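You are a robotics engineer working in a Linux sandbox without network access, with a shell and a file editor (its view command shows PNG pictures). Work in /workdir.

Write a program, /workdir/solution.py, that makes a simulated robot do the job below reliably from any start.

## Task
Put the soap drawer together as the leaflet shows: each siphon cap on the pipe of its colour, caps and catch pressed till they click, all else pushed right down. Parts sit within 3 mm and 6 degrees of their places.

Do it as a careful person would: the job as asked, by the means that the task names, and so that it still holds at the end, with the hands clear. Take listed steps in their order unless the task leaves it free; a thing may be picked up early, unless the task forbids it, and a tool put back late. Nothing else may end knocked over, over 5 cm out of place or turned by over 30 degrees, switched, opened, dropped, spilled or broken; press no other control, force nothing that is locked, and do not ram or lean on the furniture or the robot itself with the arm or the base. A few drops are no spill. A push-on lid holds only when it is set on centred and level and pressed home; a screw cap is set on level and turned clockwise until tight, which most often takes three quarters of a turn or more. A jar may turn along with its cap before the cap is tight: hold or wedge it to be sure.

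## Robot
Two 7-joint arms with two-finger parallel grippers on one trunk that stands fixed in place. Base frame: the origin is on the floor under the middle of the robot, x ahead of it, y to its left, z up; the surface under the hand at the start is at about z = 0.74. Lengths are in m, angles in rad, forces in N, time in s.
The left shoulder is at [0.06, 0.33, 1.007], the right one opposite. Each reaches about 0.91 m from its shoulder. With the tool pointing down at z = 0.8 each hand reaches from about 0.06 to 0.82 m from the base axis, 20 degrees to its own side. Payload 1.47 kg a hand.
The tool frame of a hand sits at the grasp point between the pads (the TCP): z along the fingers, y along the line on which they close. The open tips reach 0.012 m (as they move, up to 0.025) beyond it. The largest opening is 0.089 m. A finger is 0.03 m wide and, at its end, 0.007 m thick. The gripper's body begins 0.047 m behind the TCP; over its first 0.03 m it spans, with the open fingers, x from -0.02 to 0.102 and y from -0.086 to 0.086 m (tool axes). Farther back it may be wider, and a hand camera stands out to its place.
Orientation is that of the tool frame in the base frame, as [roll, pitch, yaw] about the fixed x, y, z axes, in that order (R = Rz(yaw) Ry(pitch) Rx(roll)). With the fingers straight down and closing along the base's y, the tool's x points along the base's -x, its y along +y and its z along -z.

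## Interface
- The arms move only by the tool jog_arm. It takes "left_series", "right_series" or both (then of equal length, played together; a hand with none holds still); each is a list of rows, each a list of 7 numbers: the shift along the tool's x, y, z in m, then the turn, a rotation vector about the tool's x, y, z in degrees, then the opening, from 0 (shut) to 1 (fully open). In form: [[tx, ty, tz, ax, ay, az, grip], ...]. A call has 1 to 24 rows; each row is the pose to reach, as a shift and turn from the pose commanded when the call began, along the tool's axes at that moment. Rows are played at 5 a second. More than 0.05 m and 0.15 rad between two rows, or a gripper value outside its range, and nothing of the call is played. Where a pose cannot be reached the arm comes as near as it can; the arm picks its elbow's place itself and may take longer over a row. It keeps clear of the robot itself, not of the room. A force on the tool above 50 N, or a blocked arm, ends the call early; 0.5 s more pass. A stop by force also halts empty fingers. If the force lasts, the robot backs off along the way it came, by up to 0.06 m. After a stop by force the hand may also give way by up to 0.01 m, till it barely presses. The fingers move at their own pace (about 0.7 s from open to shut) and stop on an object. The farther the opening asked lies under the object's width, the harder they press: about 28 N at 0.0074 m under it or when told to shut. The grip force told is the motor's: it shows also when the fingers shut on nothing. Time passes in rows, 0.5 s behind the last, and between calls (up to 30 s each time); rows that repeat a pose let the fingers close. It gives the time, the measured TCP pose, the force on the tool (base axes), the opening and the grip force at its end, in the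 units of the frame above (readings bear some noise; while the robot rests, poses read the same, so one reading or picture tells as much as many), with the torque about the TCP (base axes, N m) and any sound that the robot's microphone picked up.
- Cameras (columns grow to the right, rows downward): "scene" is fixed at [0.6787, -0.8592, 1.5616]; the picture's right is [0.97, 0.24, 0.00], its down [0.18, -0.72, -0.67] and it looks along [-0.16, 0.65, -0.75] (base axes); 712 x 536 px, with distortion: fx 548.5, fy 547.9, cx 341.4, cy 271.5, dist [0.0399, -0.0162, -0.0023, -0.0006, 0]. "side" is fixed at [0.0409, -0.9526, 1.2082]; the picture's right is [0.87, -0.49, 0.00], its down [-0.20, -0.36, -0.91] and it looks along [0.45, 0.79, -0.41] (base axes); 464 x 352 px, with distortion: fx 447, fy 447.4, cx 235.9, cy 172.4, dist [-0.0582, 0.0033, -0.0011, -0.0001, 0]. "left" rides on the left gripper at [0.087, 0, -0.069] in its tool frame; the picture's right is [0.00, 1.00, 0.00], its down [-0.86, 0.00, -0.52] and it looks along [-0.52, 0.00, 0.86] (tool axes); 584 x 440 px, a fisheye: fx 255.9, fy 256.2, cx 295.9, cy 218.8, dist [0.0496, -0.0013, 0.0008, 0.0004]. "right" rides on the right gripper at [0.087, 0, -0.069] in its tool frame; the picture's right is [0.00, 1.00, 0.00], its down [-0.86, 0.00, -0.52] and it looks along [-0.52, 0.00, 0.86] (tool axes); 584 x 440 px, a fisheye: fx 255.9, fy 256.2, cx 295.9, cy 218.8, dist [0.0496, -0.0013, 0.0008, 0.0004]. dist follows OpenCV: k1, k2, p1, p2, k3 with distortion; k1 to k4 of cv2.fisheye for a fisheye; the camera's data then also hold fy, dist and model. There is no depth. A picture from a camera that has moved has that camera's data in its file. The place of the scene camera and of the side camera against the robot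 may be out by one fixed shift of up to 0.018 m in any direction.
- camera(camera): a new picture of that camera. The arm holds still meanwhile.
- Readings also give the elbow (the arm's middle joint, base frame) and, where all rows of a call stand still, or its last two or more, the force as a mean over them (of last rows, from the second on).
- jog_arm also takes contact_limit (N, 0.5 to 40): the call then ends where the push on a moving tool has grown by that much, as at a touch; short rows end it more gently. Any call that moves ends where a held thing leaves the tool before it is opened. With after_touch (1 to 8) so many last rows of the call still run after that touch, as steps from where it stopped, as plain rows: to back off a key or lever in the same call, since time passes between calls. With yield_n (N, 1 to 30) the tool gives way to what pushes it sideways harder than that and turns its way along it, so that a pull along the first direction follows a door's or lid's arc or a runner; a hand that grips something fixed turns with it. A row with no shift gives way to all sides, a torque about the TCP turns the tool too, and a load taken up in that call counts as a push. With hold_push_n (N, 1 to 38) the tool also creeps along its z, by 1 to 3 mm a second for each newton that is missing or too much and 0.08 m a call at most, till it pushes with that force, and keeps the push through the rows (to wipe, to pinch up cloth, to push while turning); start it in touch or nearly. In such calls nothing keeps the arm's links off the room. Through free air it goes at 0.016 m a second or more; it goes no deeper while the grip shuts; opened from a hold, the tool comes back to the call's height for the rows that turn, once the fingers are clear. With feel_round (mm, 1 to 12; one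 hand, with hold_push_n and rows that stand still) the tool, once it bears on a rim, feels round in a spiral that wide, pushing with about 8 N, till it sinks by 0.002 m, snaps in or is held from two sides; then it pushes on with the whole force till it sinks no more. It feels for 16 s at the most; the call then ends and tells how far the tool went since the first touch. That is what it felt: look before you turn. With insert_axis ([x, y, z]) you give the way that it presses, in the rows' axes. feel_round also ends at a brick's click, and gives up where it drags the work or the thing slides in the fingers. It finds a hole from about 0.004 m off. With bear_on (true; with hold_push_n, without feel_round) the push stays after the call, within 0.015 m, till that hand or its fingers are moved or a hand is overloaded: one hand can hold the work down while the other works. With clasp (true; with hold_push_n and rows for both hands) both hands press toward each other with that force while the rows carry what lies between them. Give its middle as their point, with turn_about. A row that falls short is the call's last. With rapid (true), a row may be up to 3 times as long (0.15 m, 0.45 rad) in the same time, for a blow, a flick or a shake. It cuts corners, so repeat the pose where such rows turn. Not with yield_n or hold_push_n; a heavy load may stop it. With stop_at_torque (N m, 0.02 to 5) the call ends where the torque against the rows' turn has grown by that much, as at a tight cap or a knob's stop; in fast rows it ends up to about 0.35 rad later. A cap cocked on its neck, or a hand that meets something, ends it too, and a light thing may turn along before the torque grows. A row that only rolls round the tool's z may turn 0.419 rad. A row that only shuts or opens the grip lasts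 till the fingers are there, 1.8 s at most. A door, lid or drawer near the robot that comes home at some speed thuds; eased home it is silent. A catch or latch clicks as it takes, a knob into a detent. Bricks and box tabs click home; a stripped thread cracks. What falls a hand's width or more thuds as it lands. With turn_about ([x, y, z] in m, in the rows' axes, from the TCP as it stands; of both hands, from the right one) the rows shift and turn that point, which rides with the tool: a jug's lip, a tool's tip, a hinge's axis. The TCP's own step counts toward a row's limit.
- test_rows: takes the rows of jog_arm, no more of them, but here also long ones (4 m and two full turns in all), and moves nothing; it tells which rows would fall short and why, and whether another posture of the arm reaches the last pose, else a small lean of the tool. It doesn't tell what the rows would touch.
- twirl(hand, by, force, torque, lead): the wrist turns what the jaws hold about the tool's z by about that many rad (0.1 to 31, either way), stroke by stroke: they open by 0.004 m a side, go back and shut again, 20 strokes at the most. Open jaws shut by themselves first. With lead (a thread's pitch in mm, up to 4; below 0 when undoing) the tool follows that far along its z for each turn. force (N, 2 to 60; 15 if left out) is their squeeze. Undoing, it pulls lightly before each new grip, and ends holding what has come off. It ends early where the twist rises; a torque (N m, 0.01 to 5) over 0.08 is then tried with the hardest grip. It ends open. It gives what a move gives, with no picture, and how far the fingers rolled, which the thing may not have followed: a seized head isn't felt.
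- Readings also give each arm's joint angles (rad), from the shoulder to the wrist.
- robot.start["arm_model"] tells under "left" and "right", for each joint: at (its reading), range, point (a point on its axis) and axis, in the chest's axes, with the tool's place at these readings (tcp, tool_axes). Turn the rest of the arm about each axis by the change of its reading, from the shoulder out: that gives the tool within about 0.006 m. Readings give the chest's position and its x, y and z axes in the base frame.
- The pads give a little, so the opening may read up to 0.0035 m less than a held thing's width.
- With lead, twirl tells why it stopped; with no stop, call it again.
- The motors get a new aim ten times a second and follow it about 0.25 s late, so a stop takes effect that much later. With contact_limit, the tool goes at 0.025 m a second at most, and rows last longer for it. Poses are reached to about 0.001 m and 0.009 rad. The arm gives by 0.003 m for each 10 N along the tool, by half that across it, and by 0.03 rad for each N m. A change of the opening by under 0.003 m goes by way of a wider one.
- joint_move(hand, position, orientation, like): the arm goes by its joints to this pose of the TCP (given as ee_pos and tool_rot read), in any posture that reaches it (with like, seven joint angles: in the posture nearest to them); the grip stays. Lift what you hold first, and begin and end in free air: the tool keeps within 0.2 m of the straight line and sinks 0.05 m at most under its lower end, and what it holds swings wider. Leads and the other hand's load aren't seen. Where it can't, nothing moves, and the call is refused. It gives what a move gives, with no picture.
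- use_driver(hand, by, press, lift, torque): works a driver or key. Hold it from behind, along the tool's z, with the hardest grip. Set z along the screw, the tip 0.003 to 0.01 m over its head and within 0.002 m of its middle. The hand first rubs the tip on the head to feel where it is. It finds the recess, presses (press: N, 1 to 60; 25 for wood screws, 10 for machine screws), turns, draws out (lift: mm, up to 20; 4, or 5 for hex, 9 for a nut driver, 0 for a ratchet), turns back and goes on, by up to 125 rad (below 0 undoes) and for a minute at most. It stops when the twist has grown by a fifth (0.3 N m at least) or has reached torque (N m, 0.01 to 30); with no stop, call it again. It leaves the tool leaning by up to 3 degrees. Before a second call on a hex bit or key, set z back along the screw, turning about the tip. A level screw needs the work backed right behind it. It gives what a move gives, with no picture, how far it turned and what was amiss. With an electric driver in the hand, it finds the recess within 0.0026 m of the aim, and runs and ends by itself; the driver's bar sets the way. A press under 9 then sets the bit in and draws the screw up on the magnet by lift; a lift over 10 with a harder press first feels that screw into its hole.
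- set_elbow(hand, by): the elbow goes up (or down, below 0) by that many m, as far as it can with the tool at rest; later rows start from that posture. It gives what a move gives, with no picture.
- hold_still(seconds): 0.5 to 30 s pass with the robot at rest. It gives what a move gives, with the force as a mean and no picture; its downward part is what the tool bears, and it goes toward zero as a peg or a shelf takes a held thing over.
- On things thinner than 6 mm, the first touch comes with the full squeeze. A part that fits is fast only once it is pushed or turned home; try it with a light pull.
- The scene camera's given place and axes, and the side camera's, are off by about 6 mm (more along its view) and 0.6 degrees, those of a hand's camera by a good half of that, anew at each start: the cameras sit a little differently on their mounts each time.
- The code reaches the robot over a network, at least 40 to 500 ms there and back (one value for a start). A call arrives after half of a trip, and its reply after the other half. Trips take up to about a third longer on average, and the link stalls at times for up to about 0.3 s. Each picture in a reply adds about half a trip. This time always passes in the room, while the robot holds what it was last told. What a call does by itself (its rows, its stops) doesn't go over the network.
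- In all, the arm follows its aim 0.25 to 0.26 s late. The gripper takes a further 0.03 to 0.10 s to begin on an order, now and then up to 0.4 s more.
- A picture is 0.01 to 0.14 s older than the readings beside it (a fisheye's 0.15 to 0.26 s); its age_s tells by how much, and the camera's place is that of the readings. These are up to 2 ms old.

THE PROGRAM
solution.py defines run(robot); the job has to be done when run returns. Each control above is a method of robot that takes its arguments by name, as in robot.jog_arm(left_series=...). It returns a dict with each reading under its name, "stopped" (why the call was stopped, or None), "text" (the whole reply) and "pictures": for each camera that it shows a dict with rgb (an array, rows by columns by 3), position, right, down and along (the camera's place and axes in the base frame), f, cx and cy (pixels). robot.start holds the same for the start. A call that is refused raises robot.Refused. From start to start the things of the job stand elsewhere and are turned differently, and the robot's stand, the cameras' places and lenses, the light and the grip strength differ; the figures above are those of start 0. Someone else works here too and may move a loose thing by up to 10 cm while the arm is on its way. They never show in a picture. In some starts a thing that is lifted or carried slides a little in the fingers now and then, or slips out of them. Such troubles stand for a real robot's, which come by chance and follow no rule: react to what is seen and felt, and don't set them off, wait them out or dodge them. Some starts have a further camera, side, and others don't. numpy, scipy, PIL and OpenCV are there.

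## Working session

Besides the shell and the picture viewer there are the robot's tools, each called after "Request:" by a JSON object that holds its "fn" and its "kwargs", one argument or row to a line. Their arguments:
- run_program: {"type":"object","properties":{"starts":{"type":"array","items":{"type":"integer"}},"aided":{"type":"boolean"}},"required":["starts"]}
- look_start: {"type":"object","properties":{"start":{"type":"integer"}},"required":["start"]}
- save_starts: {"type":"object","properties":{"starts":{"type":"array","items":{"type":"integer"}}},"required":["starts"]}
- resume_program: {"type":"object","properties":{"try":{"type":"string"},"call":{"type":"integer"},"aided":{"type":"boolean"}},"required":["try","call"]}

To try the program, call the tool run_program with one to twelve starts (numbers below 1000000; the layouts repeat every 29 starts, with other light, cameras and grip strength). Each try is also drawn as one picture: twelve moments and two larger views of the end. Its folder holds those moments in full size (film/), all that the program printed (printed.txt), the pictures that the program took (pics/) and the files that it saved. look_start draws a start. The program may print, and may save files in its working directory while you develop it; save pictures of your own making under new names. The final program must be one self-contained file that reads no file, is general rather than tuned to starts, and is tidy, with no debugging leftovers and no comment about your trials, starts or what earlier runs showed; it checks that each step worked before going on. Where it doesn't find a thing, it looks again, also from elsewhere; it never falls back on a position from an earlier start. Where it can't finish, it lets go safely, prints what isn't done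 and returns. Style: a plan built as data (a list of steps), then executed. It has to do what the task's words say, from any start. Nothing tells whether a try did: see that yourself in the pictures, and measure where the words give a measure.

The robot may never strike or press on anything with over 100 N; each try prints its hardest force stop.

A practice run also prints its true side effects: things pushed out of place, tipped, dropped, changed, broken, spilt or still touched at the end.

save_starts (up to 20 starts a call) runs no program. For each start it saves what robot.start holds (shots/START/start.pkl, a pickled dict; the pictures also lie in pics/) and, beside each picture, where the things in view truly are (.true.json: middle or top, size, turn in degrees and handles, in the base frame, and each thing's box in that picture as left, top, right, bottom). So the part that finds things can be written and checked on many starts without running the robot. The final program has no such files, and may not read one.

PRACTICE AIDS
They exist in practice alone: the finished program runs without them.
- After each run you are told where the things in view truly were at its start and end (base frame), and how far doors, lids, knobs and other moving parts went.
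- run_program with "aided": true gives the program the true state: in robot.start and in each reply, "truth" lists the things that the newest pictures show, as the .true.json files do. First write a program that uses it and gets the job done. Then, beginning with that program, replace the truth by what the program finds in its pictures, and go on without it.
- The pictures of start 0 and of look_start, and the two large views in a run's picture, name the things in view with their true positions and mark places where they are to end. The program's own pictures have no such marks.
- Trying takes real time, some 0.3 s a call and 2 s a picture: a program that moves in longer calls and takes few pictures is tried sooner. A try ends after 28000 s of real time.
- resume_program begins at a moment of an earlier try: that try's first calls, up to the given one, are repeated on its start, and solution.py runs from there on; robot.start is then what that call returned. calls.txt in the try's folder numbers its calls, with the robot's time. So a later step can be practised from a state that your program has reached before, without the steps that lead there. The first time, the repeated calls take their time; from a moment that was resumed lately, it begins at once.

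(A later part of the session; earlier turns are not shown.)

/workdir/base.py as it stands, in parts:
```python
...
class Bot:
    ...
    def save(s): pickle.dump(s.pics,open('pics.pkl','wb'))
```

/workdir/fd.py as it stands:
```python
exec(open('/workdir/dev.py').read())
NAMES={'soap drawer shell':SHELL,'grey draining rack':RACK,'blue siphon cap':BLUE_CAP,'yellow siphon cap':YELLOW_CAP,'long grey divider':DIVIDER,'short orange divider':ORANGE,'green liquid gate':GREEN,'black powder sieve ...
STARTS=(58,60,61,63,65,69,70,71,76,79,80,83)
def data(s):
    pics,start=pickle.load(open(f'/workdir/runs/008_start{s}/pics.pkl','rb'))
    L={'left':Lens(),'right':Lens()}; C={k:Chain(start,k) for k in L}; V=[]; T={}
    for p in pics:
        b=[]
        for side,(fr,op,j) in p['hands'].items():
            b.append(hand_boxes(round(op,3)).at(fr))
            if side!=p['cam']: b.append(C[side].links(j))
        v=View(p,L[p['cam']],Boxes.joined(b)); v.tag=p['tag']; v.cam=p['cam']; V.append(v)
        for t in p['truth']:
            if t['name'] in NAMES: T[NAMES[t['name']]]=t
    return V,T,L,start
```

View /workdir/runs/026_start297/film.png

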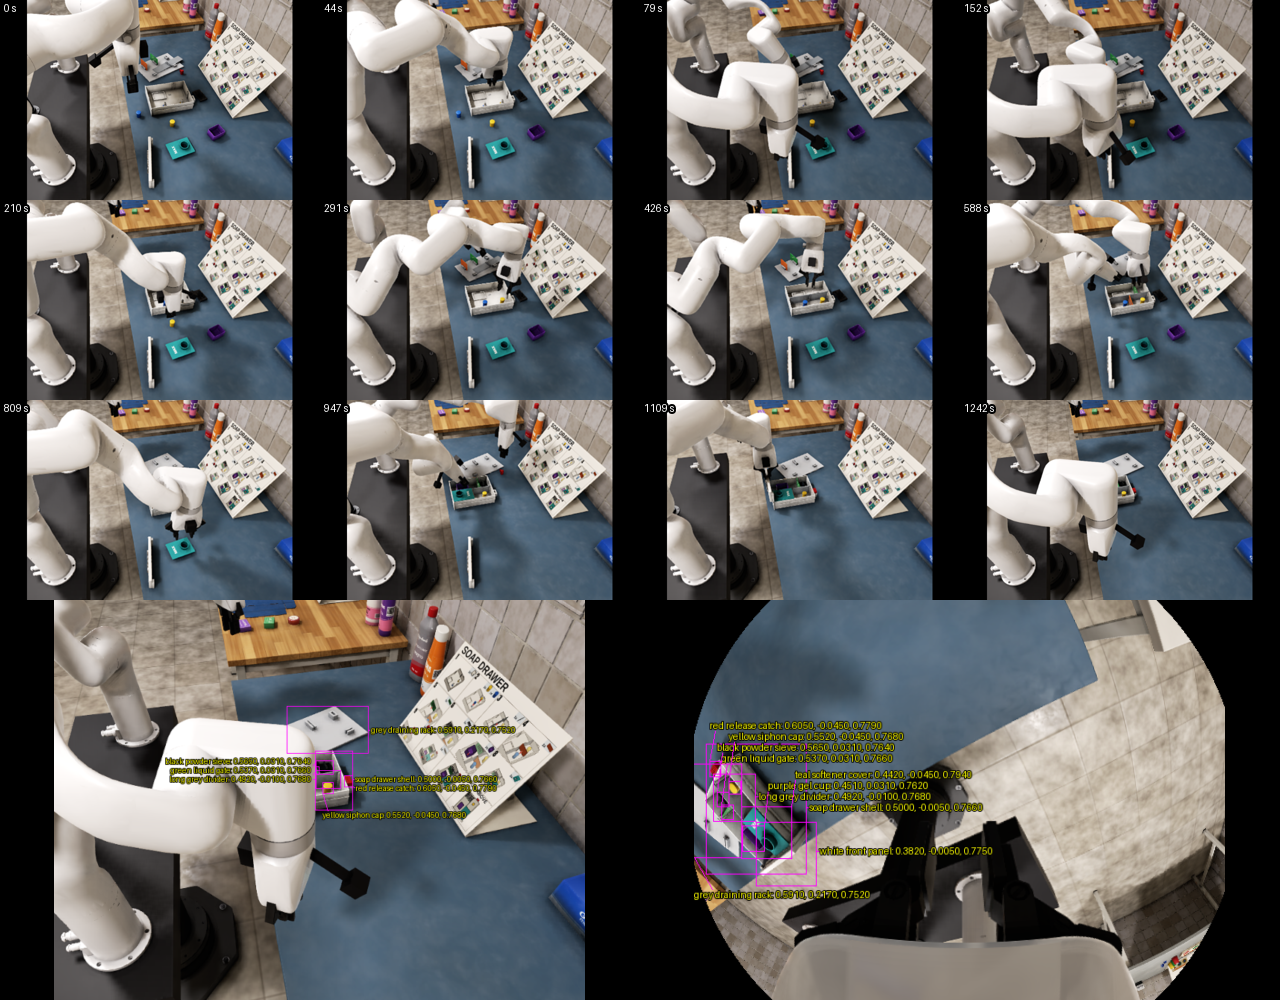

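Request:
{"fn": "run_program", "kwargs": {
  "starts": [302,303,304,305,306,307,308,309,310,311,312,313]
}}

```text
start 302: the program ran to its end; ended at 1144 s after 621 calls; force stops 0; side effects: none; picture: runs/027_start302/film.png
truly, at the start (base frame, m): soap drawer shell middle [0.633, -0.118, 0.766], turned -79.0 degrees; long grey divider middle [0.72, 0.199, 0.752], turned -121.0 degrees; short orange divider middle [0.539, 0.153, 0.772], turned -97.0 degrees; green liquid gate middle [0.619, 0.142, 0.77], turned -97.0 degrees; purple gel cup middle [0.545, -0.503, 0.758], turned -18.0 degrees; black powder sieve middle [0.908, -0.309, 0.76], turned 44.0 degrees; teal softener cover middle [0.649, -0.478, 0.754], turned 102.0 degrees; white front panel middle [0.678, -0.37, 0.774], turned -162.0 degrees; blue siphon cap middle [0.55, -0.255, 0.756], turned -124.0 degrees; yellow siphon cap middle [0.659, -0.274, 0.756], turned -136.0 degrees; red release catch middle [0.789, -0.048, 0.754], turned -75.0 degrees; grey draining rack middle [0.619, 0.107, 0.752], turned -97.0 degrees
truly, at the end (base frame, m): soap drawer shell middle [0.594, -0.098, 0.766], turned -78.0 degrees; long grey divider middle [0.588, -0.105, 0.768], turned -79.0 degrees; short orange divider middle [0.594, -0.14, 0.768], turned -78.0 degrees; green liquid gate middle [0.624, -0.055, 0.766], turned -78.0 degrees; purple gel cup middle [0.54, -0.072, 0.762], turned 102.0 degrees; black powder sieve middle [0.65, -0.051, 0.764], turned -78.0 degrees; teal softener cover middle [0.546, -0.15, 0.794], turned -79.0 degrees; white front panel middle [0.479, -0.122, 0.775], turned -78.0 degrees; blue siphon cap middle [0.567, -0.146, 0.768], turned -126.0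 degrees; yellow siphon cap middle [0.654, -0.128, 0.768], turned 74.0 degrees; red release catch middle [0.706, -0.117, 0.779], turned -79.0 degrees
The drawer is put together.

start 303: the program ran to its end; ended at 1143 s after 622 calls; force stops 0; side effects: none; picture: runs/027_start303/film.png
truly, at the start (base frame, m): soap drawer shell middle [0.537, -0.041, 0.766], turned -90.0 degrees; long grey divider middle [0.733, 0.292, 0.754], turned -129.0 degrees; short orange divider middle [0.555, 0.294, 0.772], turned -110.0 degrees; green liquid gate middle [0.631, 0.267, 0.77], turned -110.0 degrees; purple gel cup middle [0.733, -0.139, 0.758], turned -153.0 degrees; black powder sieve middle [0.703, -0.268, 0.76], turned 5.0 degrees; teal softener cover middle [0.566, -0.346, 0.754], turned 64.0 degrees; white front panel middle [0.427, -0.434, 0.774], turned 72.0 degrees; blue siphon cap middle [0.565, -0.231, 0.756], turned 46.0 degrees; yellow siphon cap middle [0.513, -0.187, 0.756], turned 4.0 degrees; red release catch middle [0.699, -0.026, 0.754], turned 64.0 degrees; grey draining rack middle [0.624, 0.233, 0.752], turned -110.0 degrees
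truly, at the end (base frame, m): soap drawer shell middle [0.537, -0.044, 0.766], turned -90.0 degrees; long grey divider middle [0.53, -0.049, 0.768], turned -90.0 degrees; short orange divider middle [0.53, -0.085, 0.768], turned -90.0 degrees; green liquid gate middle [0.575, -0.008, 0.766], turned -90.0 degrees; purple gel cup middle [0.489, -0.008, 0.762], turned -90.0 degrees; black powder sieve middle [0.602, -0.008, 0.764], turned -90.0 degrees; teal softener cover middle [0.479, -0.084, 0.794], turned -90.0 degrees; white front panel middle [0.42, -0.044, 0.775], turned -90.0 degrees; blue siphon cap middle [0.501, -0.085, 0.768], turned 59.0 degrees; yellow siphon cap middle [0.589, -0.085, 0.768], turned -171.0 degrees; red release catch middle [0.643, -0.085, 0.779], turned 90.0 degrees; grey draining rack middle [0.625, 0.232, 0.752], turned -110.0 degrees
long grey divider: the long grey divider slipped out of the fingers
orange divider: the orange divider slipped out of the fingers
The drawer is put together.

start 304: the program ran to its end; ended at 1057 s after 622 calls; force stops 0; side effects: none; picture: runs/027_start304/film.png
truly, at the start (base frame, m): soap drawer shell middle [0.619, 0.01, 0.766], turned -95.0 degrees; long grey divider middle [0.414, 0.036, 0.747], turned 95.0 degrees; short orange divider middle [0.561, 0.328, 0.772], turned -107.0 degrees; green liquid gate middle [0.638, 0.304, 0.77], turned -107.0 degrees; purple gel cup middle [0.781, -0.171, 0.758], turned 142.0 degrees; black powder sieve middle [0.689, -0.277, 0.76], turned 167.0 degrees; teal softener cover middle [0.562, -0.347, 0.754], turned -2.0 degrees; white front panel middle [0.454, -0.338, 0.774], turned 95.0 degrees; blue siphon cap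 middle [0.415, -0.164, 0.756], turned -173.0 degrees; yellow siphon cap middle [0.542, -0.122, 0.756], turned -57.0 degrees; red release catch middle [0.614, 0.134, 0.754], turned 10.0 degrees; grey draining rack middle [0.632, 0.269, 0.752], turned -107.0 degrees
truly, at the end (base frame, m): soap drawer shell middle [0.618, 0.014, 0.766], turned -95.0 degrees; long grey divider middle [0.611, 0.01, 0.768], turned -95.0 degrees; short orange divider middle [0.607, -0.026, 0.768], turned -96.0 degrees; green liquid gate middle [0.66, 0.047, 0.766], turned 85.0 degrees; purple gel cup middle [0.574, 0.055, 0.762], turned -95.0 degrees; black powder sieve middle [0.687, 0.044, 0.764], turned -95.0 degrees; teal softener cover middle [0.557, -0.02, 0.794], turned -96.0 degrees; white front panel middle [0.501, 0.025, 0.775], turned -95.0 degrees; blue siphon cap middle [0.579, -0.023, 0.768], turned 163.0 degrees; yellow siphon cap middle [0.666, -0.031, 0.768], turned -62.0 degrees; red release catch middle [0.72, -0.036, 0.779], turned -95.0 degrees; grey draining rack middle [0.632, 0.269, 0.752], turned -107.0 degrees
The drawer is put together.

start 305: the program ran to its end; ended at 1246 s after 592 calls; force stops 0; side effects: none; picture: runs/027_start305/film.png
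truly, at the start (base frame, m): soap drawer shell middle [0.607, 0.006, 0.766], turned -91.0 degrees; long grey divider middle [0.595, 0.388, 0.747], turned 18.0 degrees; short orange divider middle [0.56, 0.227, 0.772], turned -89.0 degrees; green liquid gate middle [0.64, 0.229, 0.77], turned -89.0 degrees; purple gel cup middle [0.742, -0.155, 0.758], turned 171.0 degrees; black powder sieve middle [0.836, -0.296, 0.76], turned -139.0 degrees; teal softener cover middle [0.569, -0.268, 0.754], turned -108.0 degrees; white front panel middle [0.545, -0.434, 0.774], turned 26.0 degrees; blue siphon cap middle [0.434, -0.055, 0.756], turned -98.0 degrees; yellow siphon cap middle [0.663, -0.136, 0.756], turned 24.0 degrees; red release catch middle [0.599, 0.228, 0.762], turned -10.0 degrees; grey draining rack middle [0.646, 0.194, 0.752], turned -89.0 degrees
truly, at the end (base frame, m): soap drawer shell middle [0.605, 0.006, 0.766], turned -90.0 degrees; long grey divider middle [0.596, 0.001, 0.768], turned -90.0 degrees; short orange divider middle [0.597, -0.035, 0.768], turned 90.0 degrees; green liquid gate middle [0.642, 0.042, 0.766], turned 90.0 degrees; purple gel cup middle [0.557, 0.042, 0.762], turned -90.0 degrees; black powder sieve middle [0.67, 0.04, 0.764], turned -90.0 degrees; teal softener cover middle [0.545, -0.035, 0.794], turned -90.0 degrees; white front panel middle [0.545, -0.434, 0.774], turned 26.0 degrees; blue siphon cap middle [0.569, -0.035, 0.768], turned -38.0 degrees; yellow siphon cap middle [0.657, -0.035, 0.768], turned 100.0 degrees; red release catch middle [0.599, 0.228, 0.762], turned -10.0 degrees; grey draining rack middle [0.646, 0.194, 0.752], turned -89.0 degrees
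teal cover: there is no room to set the teal cover down
teal cover: there is no room to set the teal cover down
teal cover: there is no room to set the teal cover down
teal cover: there is no room to set the teal cover down
teal cover: there is no room to set the teal cover down
teal cover: there is no room to set the teal cover down
teal cover: there is no room to set the teal cover down
teal cover: there is no room to set the teal cover down
teal cover: there is no room to set the teal cover down
teal cover: there is no room to set the teal cover down
teal cover: there is no room to set the teal cover down
teal cover: there is no room to set the teal cover down
teal cover: there is no room to set the teal cover down
teal cover: there is no room to set the teal cover down
teal cover: there is no room to set the teal cover down
teal cover: there is no room to set the teal cover down
teal cover: there is no room to set the teal cover down
teal cover: there is no room to set the teal cover down
teal cover: there is no room to set the teal cover down
teal cover: there is no room to set the teal cover down
teal cover: there is no room to set the teal cover down
teal cover: there is no room to set the teal cover down
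teal cover: there is no room to set the teal cover down
teal cover: there is no room to set the teal cover down
teal cover: there is no room to set the teal cover down
teal cover: there is no room to set the teal cover down
teal cover: there is no room to set the teal cover down
teal cover: there is no room to set the teal cover down
Not done: teal cover, red catch, white front panel

start 306: the program ran to its end; ended at 952 s after 558 calls; force stops 0; side effects: none; picture: runs/027_start306/film.png
truly, at the start (base frame, m): soap drawer shell middle [0.568, 0.0, 0.766], turned -97.0 degrees; long grey divider middle [0.54, 0.2, 0.752], turned 96.0 degrees; short orange divider middle [0.461, 0.33, 0.772], turned -84.0 degrees; green liquid gate middle [0.54, 0.338, 0.77], turned -84.0 degrees; purple gel cup middle [0.758, -0.022, 0.758], turned -25.0 degrees; black powder sieve middle [0.514, -0.335, 0.76], turned -71.0 degrees; teal softener cover middle [0.767, -0.265, 0.754], turned 44.0 degrees; white front panel middle [0.385, -0.227, 0.774], turned 90.0 degrees; blue siphon cap middle [0.384, -0.045, 0.756], turned 40.0 degrees; yellow siphon cap middle [0.602, -0.179, 0.756], turned 166.0 degrees; red release catch middle [0.76, 0.287, 0.754], turned 82.0 degrees; grey draining rack middle [0.549, 0.304, 0.752], turned -84.0 degrees
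truly, at the end (base frame, m): soap drawer shell middle [0.521, 0.028, 0.766], turned -97.0 degrees; long grey divider middle [0.513, 0.024, 0.768], turned -97.0 degrees; short orange divider middle [0.508, -0.012, 0.768], turned -97.0 degrees; green liquid gate middle [0.563, 0.058, 0.766], turned 83.0 degrees; purple gel cup middle [0.478, 0.069, 0.762], turned -97.0 degrees; black powder sieve middle [0.59, 0.055, 0.764], turned -97.0 degrees; teal softener cover middle [0.458, -0.005, 0.794], turned -97.0 degrees; white front panel middle [0.404, 0.042, 0.775], turned -97.0 degrees; blue siphon cap middle [0.48, -0.009, 0.768], turned -9.0 degrees; yellow siphon cap middle [0.568, -0.02, 0.768], turned -21.0 degrees; red release catch middle [0.621, -0.026, 0.779], turned 82.0 degrees; grey draining rack middle [0.549, 0.304, 0.752], turned -84.0 degrees
The drawer is put together.

start 307: the program ran to its end; ended at 976 s after 585 calls; force stops 0; side effects: none; picture: runs/027_start307/film.png
truly, at the start (base frame, m): soap drawer shell middle [0.635, 0.124, 0.766], turned 107.0 degrees; long grey divider middle [0.434, 0.222, 0.747], turned 88.0 degrees; short orange divider middle [0.553, 0.386, 0.772], turned -73.0 degrees; green liquid gate middle [0.629, 0.41, 0.77], turned -73.0 degrees; purple gel cup middle [0.711, -0.116, 0.758], turned -117.0 degrees; black powder sieve middle [0.717, -0.239, 0.76], turned 168.0 degrees; teal softener cover middle [0.549, -0.286, 0.754], turned -177.0 degrees; white front panel middle [0.464, -0.155, 0.774], turned -89.0 degrees; blue siphon cap middle [0.472, 0.033, 0.756], turned -105.0 degrees; yellow siphon cap middle [0.517, -0.151, 0.756], turned -29.0 degrees; red release catch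 middle [0.737, 0.399, 0.762], turned 171.0 degrees; grey draining rack middle [0.644, 0.378, 0.752], turned -73.0 degrees
truly, at the end (base frame, m): soap drawer shell middle [0.576, -0.006, 0.766], turned 107.0 degrees; long grey divider middle [0.583, 0.001, 0.768], turned 107.0 degrees; short orange divider middle [0.572, 0.035, 0.768], turned 107.0 degrees; green liquid gate middle [0.551, -0.051, 0.766], turned 107.0 degrees; purple gel cup middle [0.633, -0.027, 0.762], turned 107.0 degrees; black powder sieve middle [0.524, -0.06, 0.764], turned -73.0 degrees; teal softener cover middle [0.621, 0.05, 0.794], turned 107.0 degrees; white front panel middle [0.689, 0.028, 0.775], turned 107.0 degrees; blue siphon cap middle [0.599, 0.043, 0.768], turned 103.0 degrees; yellow siphon cap middle [0.515, 0.018, 0.768], turned 66.0 degrees; red release catch middle [0.464, 0.002, 0.779], turned 107.0 degrees; grey draining rack middle [0.644, 0.378, 0.752], turned -73.0 degrees
orange divider: the orange divider slipped out of the fingers
The drawer is put together.

start 308: the program ran to its end; ended at 899 s after 495 calls; force stops 0; side effects: none; picture: runs/027_start308/film.png
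truly, at the start (base frame, m): soap drawer shell middle [0.585, -0.018, 0.766], turned -104.0 degrees; long grey divider middle [0.547, 0.157, 0.771], turned -110.0 degrees; short orange divider middle [0.543, 0.256, 0.772], turned -92.0 degrees; green liquid gate middle [0.623, 0.252, 0.77], turned -92.0 degrees; purple gel cup middle [0.779, -0.168, 0.758], turned -2.0 degrees; black powder sieve middle [0.775, -0.338, 0.76], turned -92.0 degrees; teal softener cover middle [0.611, -0.371, 0.754], turned 119.0 degrees; white front panel middle [0.464, -0.39, 0.774], turned 81.0 degrees; blue siphon cap middle [0.538, -0.173, 0.756], turned 61.0 degrees; yellow siphon cap middle [0.701, -0.161, 0.756], turned 21.0 degrees; red release catch middle [0.679, 0.243, 0.762], turned 35.0 degrees; grey draining rack middle [0.626, 0.217, 0.752], turned -92.0 degrees
truly, at the end (base frame, m): soap drawer shell middle [0.586, -0.017, 0.766], turned -105.0 degrees; long grey divider middle [0.577, -0.02, 0.768], turned -104.0 degrees; short orange divider middle [0.568, -0.055, 0.768], turned 75.0 degrees; green liquid gate middle [0.632, 0.008, 0.766], turned -104.0 degrees; purple gel cup middle [0.548, 0.029, 0.762], turned -105.0 degrees; black powder sieve middle [0.658, 0.002, 0.764], turned -105.0 degrees; teal softener cover middle [0.519, -0.043, 0.794], turned -104.0 degrees; white front panel middle [0.472, 0.012, 0.775], turned -104.0 degrees; blue siphon cap middle [0.541, -0.048, 0.768], turned 56.0 degrees; yellow siphon cap middle [0.626, -0.07, 0.768], turned -8.0 degrees; red release catch middle [0.678, -0.083, 0.779], turned 75.0 degrees; grey draining rack middle [0.627, 0.217, 0.752], turned -92.0 degrees
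The drawer is put together.

start 309: the program ran to its end; ended at 1034 s after 622 calls; force stops 0; side effects: none; picture: runs/027_start309/film.png
truly, at the start (base frame, m): soap drawer shell middle [0.482, 0.005, 0.766], turned -172.0 degrees; long grey divider middle [0.727, 0.266, 0.747], turned 95.0 degrees; short orange divider middle [0.459, 0.278, 0.772], turned -88.0 degrees; green liquid gate middle [0.539, 0.28, 0.77], turned -88.0 degrees; purple gel cup middle [0.694, -0.066, 0.758], turned -111.0 degrees; black powder sieve middle [0.682, -0.231, 0.76], turned -150.0 degrees; teal softener cover middle [0.478, -0.348, 0.754], turned 11.0 degrees; white front panel middle [0.633, -0.149, 0.774], turned -179.0 degrees; blue siphon cap middle [0.424, -0.253, 0.756], turned 97.0 degrees; yellow siphon cap middle [0.527, -0.215, 0.756], turned -117.0 degrees; red release catch middle [0.693, -0.002, 0.754], turned -43.0 degrees; grey draining rack middle [0.545, 0.246, 0.752], turned -88.0 degrees
truly, at the end (base frame, m): soap drawer shell middle [0.482, 0.005, 0.766], turned -171.0 degrees; long grey divider middle [0.476, 0.012, 0.768], turned -171.0 degrees; short orange divider middle [0.441, 0.007, 0.768], turned 9.0 degrees; green liquid gate middle [0.524, -0.027, 0.766], turned -171.0 degrees; purple gel cup middle [0.51, 0.057, 0.762], turned -171.0 degrees; black powder sieve middle [0.527, -0.054, 0.764], turned -171.0 degrees; teal softener cover middle [0.433, 0.056, 0.794], turned -171.0 degrees; white front panel middle [0.464, 0.121, 0.775], turned -171.0 degrees; blue siphon cap middle [0.436, 0.034, 0.768], turned -3.0 degrees; yellow siphon cap middle [0.45, -0.053, 0.768], turned 171.0 degrees; red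 release catch middle [0.458, -0.106, 0.779], turned -171.0 degrees; grey draining rack middle [0.544, 0.246, 0.752], turned -88.0 degrees
green gate: the green gate has moved
black sieve: the black sieve is no longer where it was seen
The drawer is put together.

start 310: the program ran to its end; ended at 957 s after 584 calls; force stops 0; side effects: none; picture: runs/027_start310/film.png
truly, at the start (base frame, m): soap drawer shell middle [0.559, 0.08, 0.766], turned -92.0 degrees; long grey divider middle [0.758, 0.055, 0.747], turned 88.0 degrees; short orange divider middle [0.435, 0.34, 0.772], turned -82.0 degrees; green liquid gate middle [0.514, 0.351, 0.77], turned -82.0 degrees; purple gel cup middle [0.693, -0.119, 0.758], turned -90.0 degrees; black powder sieve middle [0.677, -0.22, 0.76], turned 89.0 degrees; teal softener cover middle [0.582, -0.225, 0.754], turned 90.0 degrees; white front panel middle [0.477, -0.227, 0.774], turned 92.0 degrees; blue siphon cap middle [0.506, -0.071, 0.756], turned 18.0 degrees; yellow siphon cap middle [0.536, -0.157, 0.756], turned -15.0 degrees; red release catch middle [0.615, 0.4, 0.762], turned -138.0 degrees; grey draining rack middle [0.524, 0.317, 0.752], turned -82.0 degrees
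truly, at the end (base frame, m): soap drawer shell middle [0.56, 0.079, 0.766], turned -92.0 degrees; long grey divider middle [0.551, 0.074, 0.768], turned -92.0 degrees; short orange divider middle [0.55, 0.039, 0.768], turned 89.0 degrees; green liquid gate middle [0.599, 0.114, 0.766], turned 87.0 degrees; purple gel cup middle [0.513, 0.116, 0.762], turned 88.0 degrees; black powder sieve middle [0.626, 0.113, 0.764], turned 88.0 degrees; teal softener cover middle [0.501, 0.04, 0.794], turned -92.0 degrees; white front panel middle [0.442, 0.083, 0.775], turned -92.0 degrees; blue siphon cap middle [0.523, 0.039, 0.768], turned -13.0 degrees; yellow siphon cap middle [0.611, 0.036, 0.768], turned 46.0 degrees; red release catch middle [0.664, 0.035, 0.779], turned 89.0 degrees; grey draining rack middle [0.524, 0.317, 0.752], turned -81.0 degrees
The drawer is put together.

start 311: the program ran to its end; ended at 1052 s after 598 calls; force stops 0; side effects: none; picture: runs/027_start311/film.png
truly, at the start (base frame, m): soap drawer shell middle [0.617, -0.01, 0.766], turned 75.0 degrees; long grey divider middle [0.827, 0.286, 0.747], turned -112.0 degrees; short orange divider middle [0.528, 0.242, 0.772], turned -88.0 degrees; green liquid gate middle [0.608, 0.245, 0.77], turned -88.0 degrees; purple gel cup middle [0.835, -0.032, 0.758], turned -20.0 degrees; black powder sieve middle [0.772, -0.223, 0.76], turned 153.0 degrees; teal softener cover middle [0.571, -0.321, 0.754], turned 26.0 degrees; white front panel middle [0.703, -0.455, 0.774], turned 12.0 degrees; blue siphon cap middle [0.579, -0.2, 0.756], turned 169.0 degrees; yellow siphon cap middle [0.692, -0.191, 0.756], turned -162.0 degrees; red release catch middle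 [0.68, 0.322, 0.754], turned -89.0 degrees; grey draining rack middle [0.615, 0.211, 0.752], turned -88.0 degrees
truly, at the end (base frame, m): soap drawer shell middle [0.614, -0.009, 0.766], turned 76.0 degrees; long grey divider middle [0.624, -0.006, 0.768], turned 76.0 degrees; short orange divider middle [0.632, 0.028, 0.768], turned 76.0 degrees; green liquid gate middle [0.569, -0.035, 0.766], turned -104.0 degrees; purple gel cup middle [0.653, -0.056, 0.762], turned 76.0 degrees; black powder sieve middle [0.542, -0.027, 0.764], turned -103.0 degrees; teal softener cover middle [0.68, 0.016, 0.794], turned 76.0 degrees; white front panel middle [0.729, -0.037, 0.775], turned 76.0 degrees; blue siphon cap middle [0.659, 0.022, 0.768], turned 152.0 degrees; yellow siphon cap middle [0.573, 0.043, 0.768], turned 169.0 degrees; red release catch middle [0.521, 0.056, 0.779], turned -104.0 degrees; grey draining rack middle [0.615, 0.211, 0.752], turned -88.0 degrees
The drawer is put together.

start 312: the program ran to its end; ended at 940 s after 574 calls; force stops 0; side effects: none; picture: runs/027_start312/film.png
truly, at the start (base frame, m): soap drawer shell middle [0.527, -0.123, 0.766], turned -2.0 degrees; long grey divider middle [0.525, 0.117, 0.772], turned -94.0 degrees; short orange divider middle [0.446, 0.212, 0.772], turned -94.0 degrees; green liquid gate middle [0.526, 0.207, 0.77], turned -94.0 degrees; purple gel cup middle [0.692, -0.08, 0.758], turned 103.0 degrees; black powder sieve middle [0.663, -0.408, 0.76], turned 62.0 degrees; teal softener cover middle [0.711, -0.283, 0.754], turned -172.0 degrees; white front panel middle [0.502, -0.502, 0.774], turned 41.0 degrees; blue siphon cap middle [0.502, -0.394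, 0.756], turned 176.0 degrees; yellow siphon cap middle [0.649, -0.174, 0.756], turned 102.0 degrees; red release catch middle [0.678, 0.041, 0.754], turned -55.0 degrees; grey draining rack middle [0.529, 0.172, 0.752], turned -94.0 degrees
truly, at the end (base frame, m): soap drawer shell middle [0.523, -0.125, 0.766], turned -2.0 degrees; long grey divider middle [0.528, -0.134, 0.768], turned -2.0 degrees; short orange divider middle [0.564, -0.135, 0.768], turned 178.0 degrees; green liquid gate middle [0.489, -0.085, 0.766], turned 177.0 degrees; purple gel cup middle [0.485, -0.172, 0.762], turned 178.0 degrees; black powder sieve middle [0.491, -0.059, 0.764], turned 178.0 degrees; teal softener cover middle [0.561, -0.185, 0.794], turned -2.0 degrees; white front panel middle [0.518, -0.243, 0.775], turned -2.0 degrees; blue siphon cap middle [0.563, -0.163, 0.768], turned 71.0 degrees; yellow siphon cap middle [0.566, -0.075, 0.768], turned -17.0 degrees; red release catch middle [0.569, -0.022, 0.779], turned 177.0 degrees; grey draining rack middle [0.528, 0.172, 0.752], turned -94.0 degrees
teal cover: the fingers did not get hold of the teal cover
teal cover: the fingers did not get hold of the teal cover
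The drawer is put together.

start 313: the program ran to its end; ended at 1003 s after 515 calls; force stops 0; side effects: none; picture: runs/027_start313/film.png
truly, at the start (base frame, m): soap drawer shell middle [0.565, 0.094, 0.766], turned -84.0 degrees; long grey divider middle [0.393, 0.248, 0.747], turned -92.0 degrees; short orange divider middle [0.514, 0.416, 0.772], turned -100.0 degrees; green liquid gate middle [0.593, 0.402, 0.77], turned -100.0 degrees; purple gel cup middle [0.699, -0.25, 0.758], turned -129.0 degrees; black powder sieve middle [0.576, -0.277, 0.76], turned -160.0 degrees; teal softener cover middle [0.629, -0.127, 0.754], turned 105.0 degrees; white front panel middle [0.367, -0.281, 0.774], turned -95.0 degrees; blue siphon cap middle [0.379, -0.095, 0.756], turned -78.0 degrees; yellow siphon cap middle [0.404, -0.161, 0.756], turned -5.0 degrees; red release catch middle [0.7, 0.371, 0.762], turned -68.0 degrees; grey draining rack middle [0.592, 0.367, 0.752], turned -100.0 degrees
truly, at the end (base frame, m): soap drawer shell middle [0.567, 0.092, 0.766], turned -83.0 degrees; long grey divider middle [0.559, 0.086, 0.768], turned -83.0 degrees; short orange divider middle [0.563, 0.051, 0.768], turned 97.0 degrees; green liquid gate middle [0.6, 0.132, 0.766], turned -84.0 degrees; purple gel cup middle [0.515, 0.122, 0.762], turned -83.0 degrees; black powder sieve middle [0.627, 0.136, 0.764], turned -84.0 degrees; teal softener cover middle [0.513, 0.045, 0.794], turned -83.0 degrees; white front panel middle [0.449, 0.079, 0.775], turned -83.0 degrees; blue siphon cap middle [0.536, 0.047, 0.768], turned -13.0 degrees; yellow siphon cap middle [0.623, 0.057, 0.768], turned -132.0 degrees; red release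 catch middle [0.677, 0.064, 0.779], turned 97.0 degrees; grey draining rack middle [0.592, 0.367, 0.752], turned -100.0 degrees
The drawer is put together.
```

```bash
cd /workdir && ls runs/027_start305 runs/027_start305/film; ls runs/027_start305/pics | wc -l; ls runs/027_start305/pics | tail -90 | tr '\n' ' '; echo; sed -n '405,470p' runs/027_start305/calls.txt | tr '\n' ';'; tail -20 runs/027_start305/calls.txt | tr '\n' ';'
```

```text
runs/027_start305:
calls.txt
film
film.png
pics
printed.txt
solution.py

runs/027_start305/film:
00_0s.png
01_43s.png
02_79s.png
03_150s.png
04_214s.png
05_297s.png
06_379s.png
07_527s.png
08_730s.png
09_913s.png
10_1071s.png
11_1246s.png
266
503_left.json 503_left.png 506_left.json 506_left.png 509_left.json 509_left.png 512_left.json 512_left.png 515_left.json 515_left.png 519_left.json 519_left.png 522_left.json 522_left.png 525_left.json 525_left.png 528_left.json 528_left.png 531_left.json 531_left.png 534_left.json 534_left.png 537_left.json 537_left.png 540_left.json 540_left.png 544_left.json 544_left.png 547_left.json 547_left.png 550_left.json 550_left.png 553_left.json 553_left.png 556_left.json 556_left.png 559_left.json 559_left.png 562_left.json 562_left.png 565_left.json 565_left.png 569_left.json 569_left.png 572_left.json 572_left.png 575_left.json 575_left.png 578_left.json 578_left.png 581_left.json 581_left.png 584_left.json 584_left.png 587_left.json 587_left.png 590_left.json 590_left.png 593_left.json 593_left.png 596_left.json 596_left.png 600_left.json 600_left.png 603_left.json 603_left.png 606_left.json 606_left.png 609_left.json 609_left.png 612_left.json 612_left.png 615_left.json 615_left.png 618_left.json 618_left.png 621_left.json 621_left.png 624_left.json 624_left.png 627_left.json 627_left.png 631_left.json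 631_left.png 634_left.json 634_left.png 637_left.json 637_left.png 640_left.json 640_left.png 
405 824.5 s jog_arm;406 824.9 s camera;407 826.6 s jog_arm;408 827.8 s jog_arm;409 828.8 s jog_arm;410 831.3 s jog_arm;411 832.4 s jog_arm;412 833.9 s jog_arm;413 836.0 s jog_arm;414 836.4 s test_rows;415 841.5 s jog_arm;416 842.0 s test_rows;417 845.3 s jog_arm;418 845.6 s camera;419 846.5 s test_rows;420 850.0 s jog_arm;421 853.3 s jog_arm;422 853.7 s camera;423 863.3 s test_rows;424 869.0 s jog_arm;425 874.9 s jog_arm;426 875.3 s camera;427 876.9 s test_rows;428 878.8 s jog_arm;429 879.2 s camera;430 885.9 s test_rows;431 887.8 s jog_arm;432 888.1 s camera;433 890.0 s test_rows;434 891.9 s jog_arm;435 892.2 s camera;436 899.1 s test_rows;437 901.0 s jog_arm;438 901.4 s camera;439 903.2 s test_rows;440 905.1 s jog_arm;441 905.5 s camera;442 912.6 s test_rows;443 914.5 s jog_arm;444 914.9 s camera;445 916.6 s test_rows;446 918.5 s jog_arm;447 918.9 s camera;448 926.1 s test_rows;449 928.0 s jog_arm;450 928.4 s camera;451 929.9 s test_rows;452 931.7 s jog_arm;453 932.1 s camera;454 938.4 s test_rows;455 940.3 s jog_arm;456 940.7 s camera;457 942.4 s test_rows;458 944.3 s jog_arm;459 944.6 s camera;460 951.6 s test_rows;461 953.5 s jog_arm;462 953.8 s camera;463 955.4 s test_rows;464 957.3 s jog_arm;465 957.7 s camera;466 963.5 s test_rows;467 965.5 s jog_arm;468 965.9 s camera;469 967.3 s test_rows;470 969.2 s jog_arm;573 1193.8 s camera;574 1201.2 s test_rows;575 1203.1 s jog_arm;576 1203.5 s camera;577 1205.1 s test_rows;578 1207.8 s jog_arm;579 1208.1 s camera;580 1216.3 s test_rows;581 1218.3 s jog_arm;582 1218.7 s camera;583 1220.4 s test_rows;584 1223.1 s jog_arm;585 1223.5 s camera;586 1233.4 s jog_arm;587 1234.9 s jog_arm;588 1237.7 s jog_arm;589 1238.1 s test_rows;590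 1241.1 s jog_arm;591 1241.6 s test_rows;592 1245.7 s jog_arm;
```

View /workdir/runs/027_start305/film.png

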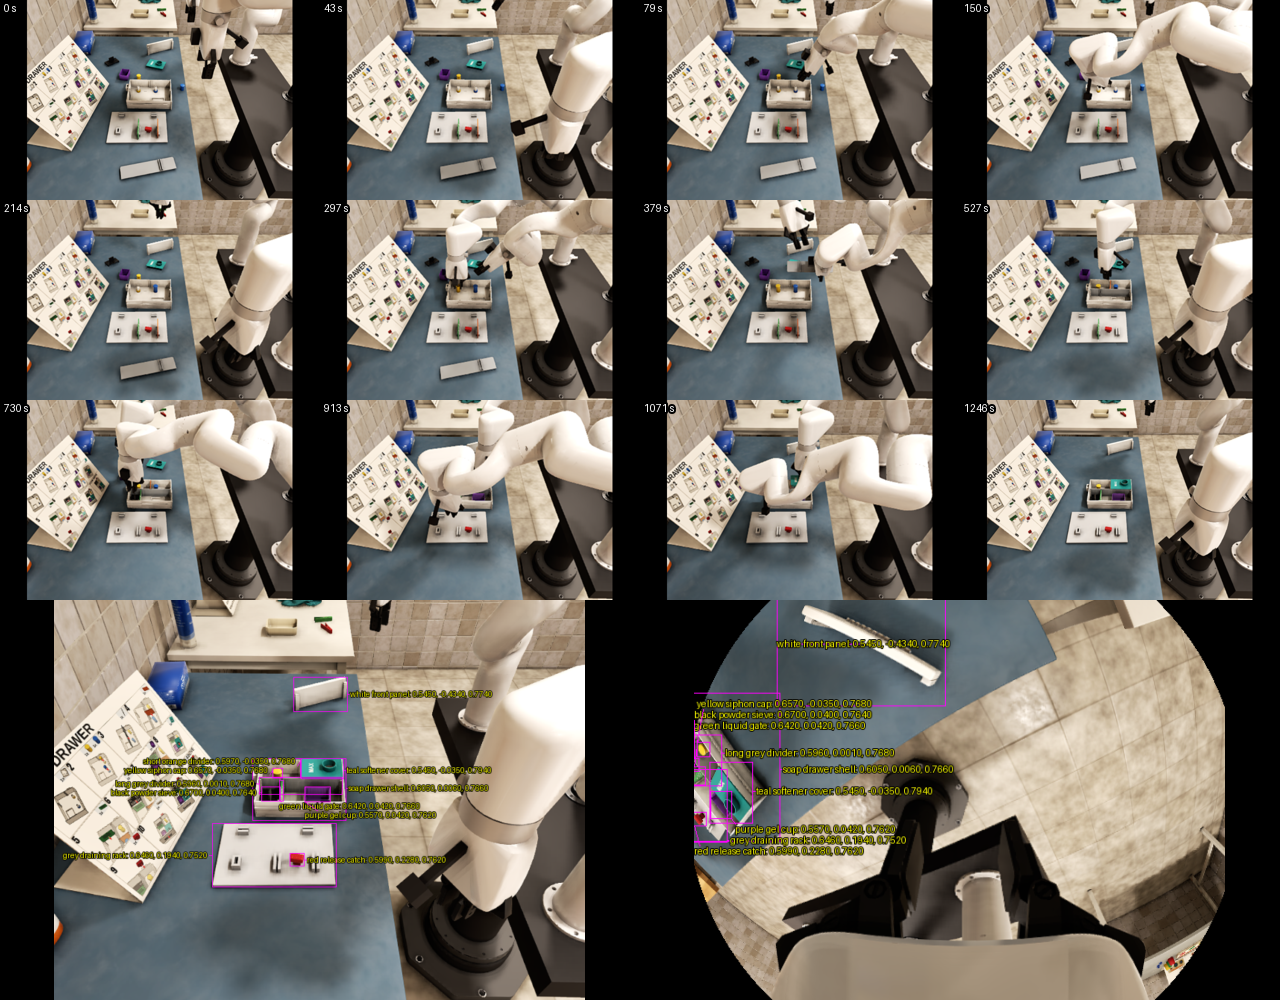

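```bash
cd /workdir && cat rp.py; ls runs/027_start305/pics/*.png | awk -F/ '{print $4}' | tr '\n' ' ' | cut -c1-1400; echo; cat runs/027_start305/pics/$(ls runs/027_start305/pics | grep json | tail -1)
```

```text
exec(open('/workdir/fd.py').read())
import sys
BY={k.name:k for k in NAMES.values()}
def load(run,n):
    """cell as it was at picture n, and the view"""
    d=glob.glob(f'/workdir/runs/{run}')[0]
    class R: start=pickle.load(open(d+'/start.pkl','rb'))
    p,side,st,truth=pickle.load(open(d+'/p%03d.pkl'%n,'rb'))
    c=Cell(R); c.at={BY[k]:F for k,F in st['at'].items()}; c.fitted=[BY[k] for k in st['fitted']]; c.truth={NAMES[t['name']]:t for t in truth or [] if t['name'] in NAMES}
    for h in c.hands:
        s=st['hands'][h.side]; h.frame,h.opening,h.joints,h.camera=s['frame'],s['opening'],s['joints'],s['camera']; h.asked=h.opening
        h.lens.twist,h.lens.weight,h.lens.cast=s['lens']
        if s['load']: h.load=Load(BY[s['load'][0]],Grasp(s['load'][1],s['load'][2]))
    if st['ground']:
        g=Ground.__new__(Ground); g.grid=plane_grid(WORK_AREA,TABLE,0.005); g.inland=st['ground'][0]; g.back_row=Boxes(**st['ground'][1]); c.ground=g
    h=c.hands[side=='right']; R.camera=lambda camera:{'pictures':{camera:p}}
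    v=picture(c,h); v.tag=side[0]+str(n); v.raw=p; return c,v
def crop(v,kind,F,size=(380,330),pad=25,blockers=None,reach=2):
    """overlay: green = edge found near the model, red = not"""
    pts=v.pixels(carry(F,kind.shape.corners)); lo=np.maximum(pts.min(0)-pad,0).astype(int); hi=np.minimum(pts.max(0)+pad,v.rgb.shape[1::-1]).astype(int)
    if (hi-lo).min()<4: return np.zeros((10,10,3),np.uint8)
    sc=min(size[0]/(hi-lo)[0],size[1]/(hi-lo)[1]); M=np.array([[sc,0,-lo[0]*sc],[0,sc,-lo[1]*sc]],float)
    im=cv2.warpAffine((v.rgb*255).astype(np.uint8),M,tuple(((hi-lo)*sc).astype(int).tolist()),flags=cv2.INTER_CUBIC)
    e=find_edges(v,kind.shape,F,blockers or Boxes.joined([]),reach)
    if e:
        good=ramp(e.trust,0.07,0.3)*np.exp(-(misfit(e,F)[0]/0.9)**2)
        for u,g,o in zip((v.pixels(carry(F,e.points))-lo)*sc,good,e.outline): cv2.circle(im,(int(u[0]*16),int(u[1]*16)),20 if o else 12,(0,255,0) if g>0.4 else (255,0,0),-1,cv2.LINE_AA,4)
    return im
def strip(run,ns,kind,fn='v/a.png',n=4,**k):
    ims=[]
    for i in ns:
        c,v=load(run,i); ims.append(crop(v,kind,c.where(kind),blockers=c.screens(kind),**k))
    sheet(ims,n,fn,list(ns))
000_left.png 000_right.png 000_scene.png 000_side.png 006_left.png 009_left.png 014_left.png 017_left.png 024_right.png 027_right.png 031_right.png 034_right.png 038_right.png 042_right.png 046_right.png 052_right.png 059_left.png 063_left.png 067_left.png 072_left.png 076_right.png 080_right.png 088_left.png 098_left.png 102_right.png 127_right.png 131_right.png 134_right.png 138_right.png 141_right.png 153_right.png 157_left.png 178_right.png 182_right.png 185_left.png 188_left.png 192_left.png 204_left.png 207_right.png 208_left.png 213_right.png 216_right.png 228_right.png 231_left.png 251_left.png 255_left.png 258_left.png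 261_left.png 264_left.png 274_left.png 278_right.png 296_right.png 299_right.png 302_left.png 305_left.png 310_left.png 324_left.png 329_right.png 348_left.png 352_left.png 355_right.png 358_right.png 361_right.png 376_right.png 379_left.png 396_left.png 399_left.png 402_right.png 406_right.png 411_right.png 419_right.png 422_left.png 441_left.png 444_left.png 448_right.png 451_right.png 454_right.png 466_right.png 470_left.png 475_left.png 478_left.png 481_left.png 484_left.png 487_left.png 490_left.png 494_left.png 497_left.png 500_left.png 503_left.png 506_left.png 509_left.png 512_left.png 515_left.png 519_left.png 522_left.png 525_left.png 528_left.png 531_left.png 534_left.png 537_left.png 540_left.png 544_left.png 547_left.png 550_left.png 553_lef

{"position": [0.6995, 0.3191, 0.9245], "right": [0.9228, -0.3853, -0.0026], "down": [-0.2684, -0.6474, 0.7133], "along": [-0.2765, -0.6575, -0.7009], "f": 255.9, "cx": 295.9, "cy": 218.8, "fy": 256.2, "dist": [0.0496, -0.0013, 0.0008, 0.0004], "model": "fisheye", "age_s": 0.188}
```

```bash
cd /workdir && python - <<'EOF'
from PIL import Image
d='runs/027_start305/pics/'
ims=[Image.open(d+n+'.png') for n in ('451_right','454_right','466_right','470_left')]
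W=Image.new('RGB',(1168,880))
for k,i in enumerate(ims): W.paste(i,(584*(k%2),440*(k//2)))
W.save('v/a.png')
EOF
for n in 448_right 451_right 454_right 466_right 470_left; do cat runs/027_start305/pics/$n.json | cut -c1-150; echo; done; cat fd.py | head -30
```

```text
{"position": [0.6331, -0.2973, 0.9114], "right": [-0.3858, -0.9226, -0.0027], "down": [-0.7912, 0.3293, 0.5154], "along": [-0.4746, 0.201, -0.857], "f

{"position": [0.5695, -0.1584, 0.8896], "right": [1.0, -0.0005, -0.0045], "down": [0.0029, -0.6998, 0.7143], "along": [-0.0036, -0.7143, -0.6998], "f"

{"position": [0.5778, -0.1774, 0.8966], "right": [0.9471, -0.3209, 0.0051], "down": [-0.2774, -0.8105, 0.516], "along": [-0.1614, -0.4901, -0.8566], "

{"position": [0.5262, 0.0528, 0.9169], "right": [1.0, -0.006, 0.0056], "down": [-0.008, -0.8548, 0.519], "along": [0.0017, -0.519, -0.8548], "f": 255.

{"position": [0.2445, -0.032, 0.945], "right": [0.0086, 1.0, -0.0], "down": [0.2738, -0.0024, 0.9618], "along": [0.9617, -0.0083, -0.2738], "f": 255.9

exec(open('/workdir/dev.py').read())
NAMES={'soap drawer shell':SHELL,'grey draining rack':RACK,'blue siphon cap':BLUE_CAP,'yellow siphon cap':YELLOW_CAP,'long grey divider':DIVIDER,'short orange divider':ORANGE,'green liquid gate':GREEN,'black powder sieve':SIEVE,'purple gel cup':CUP,'teal softener cover':COVER,'red release catch':CATCH,'white front panel':PANEL}
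STARTS=(58,60,61,63,65,69,70,71,76,79,80,83)
def data(s):
    pics,start=pickle.load(open(f'/workdir/runs/008_start{s}/pics.pkl','rb'))
    L={'left':Lens(),'right':Lens()}; C={k:Chain(start,k) for k in L}; V=[]; T={}
    for p in pics:
        b=[]
        for side,(fr,op,j) in p['hands'].items():
            b.append(hand_boxes(round(op,3)).at(fr))
            if side!=p['cam']: b.append(C[side].links(j))
        v=View(p,L[p['cam']],Boxes.joined(b)); v.tag=p['tag']; v.cam=p['cam']; V.append(v)
        for t in p['truth']:
            if t['name'] in NAMES: T[NAMES[t['name']]]=t
    return V,T,L,start
```

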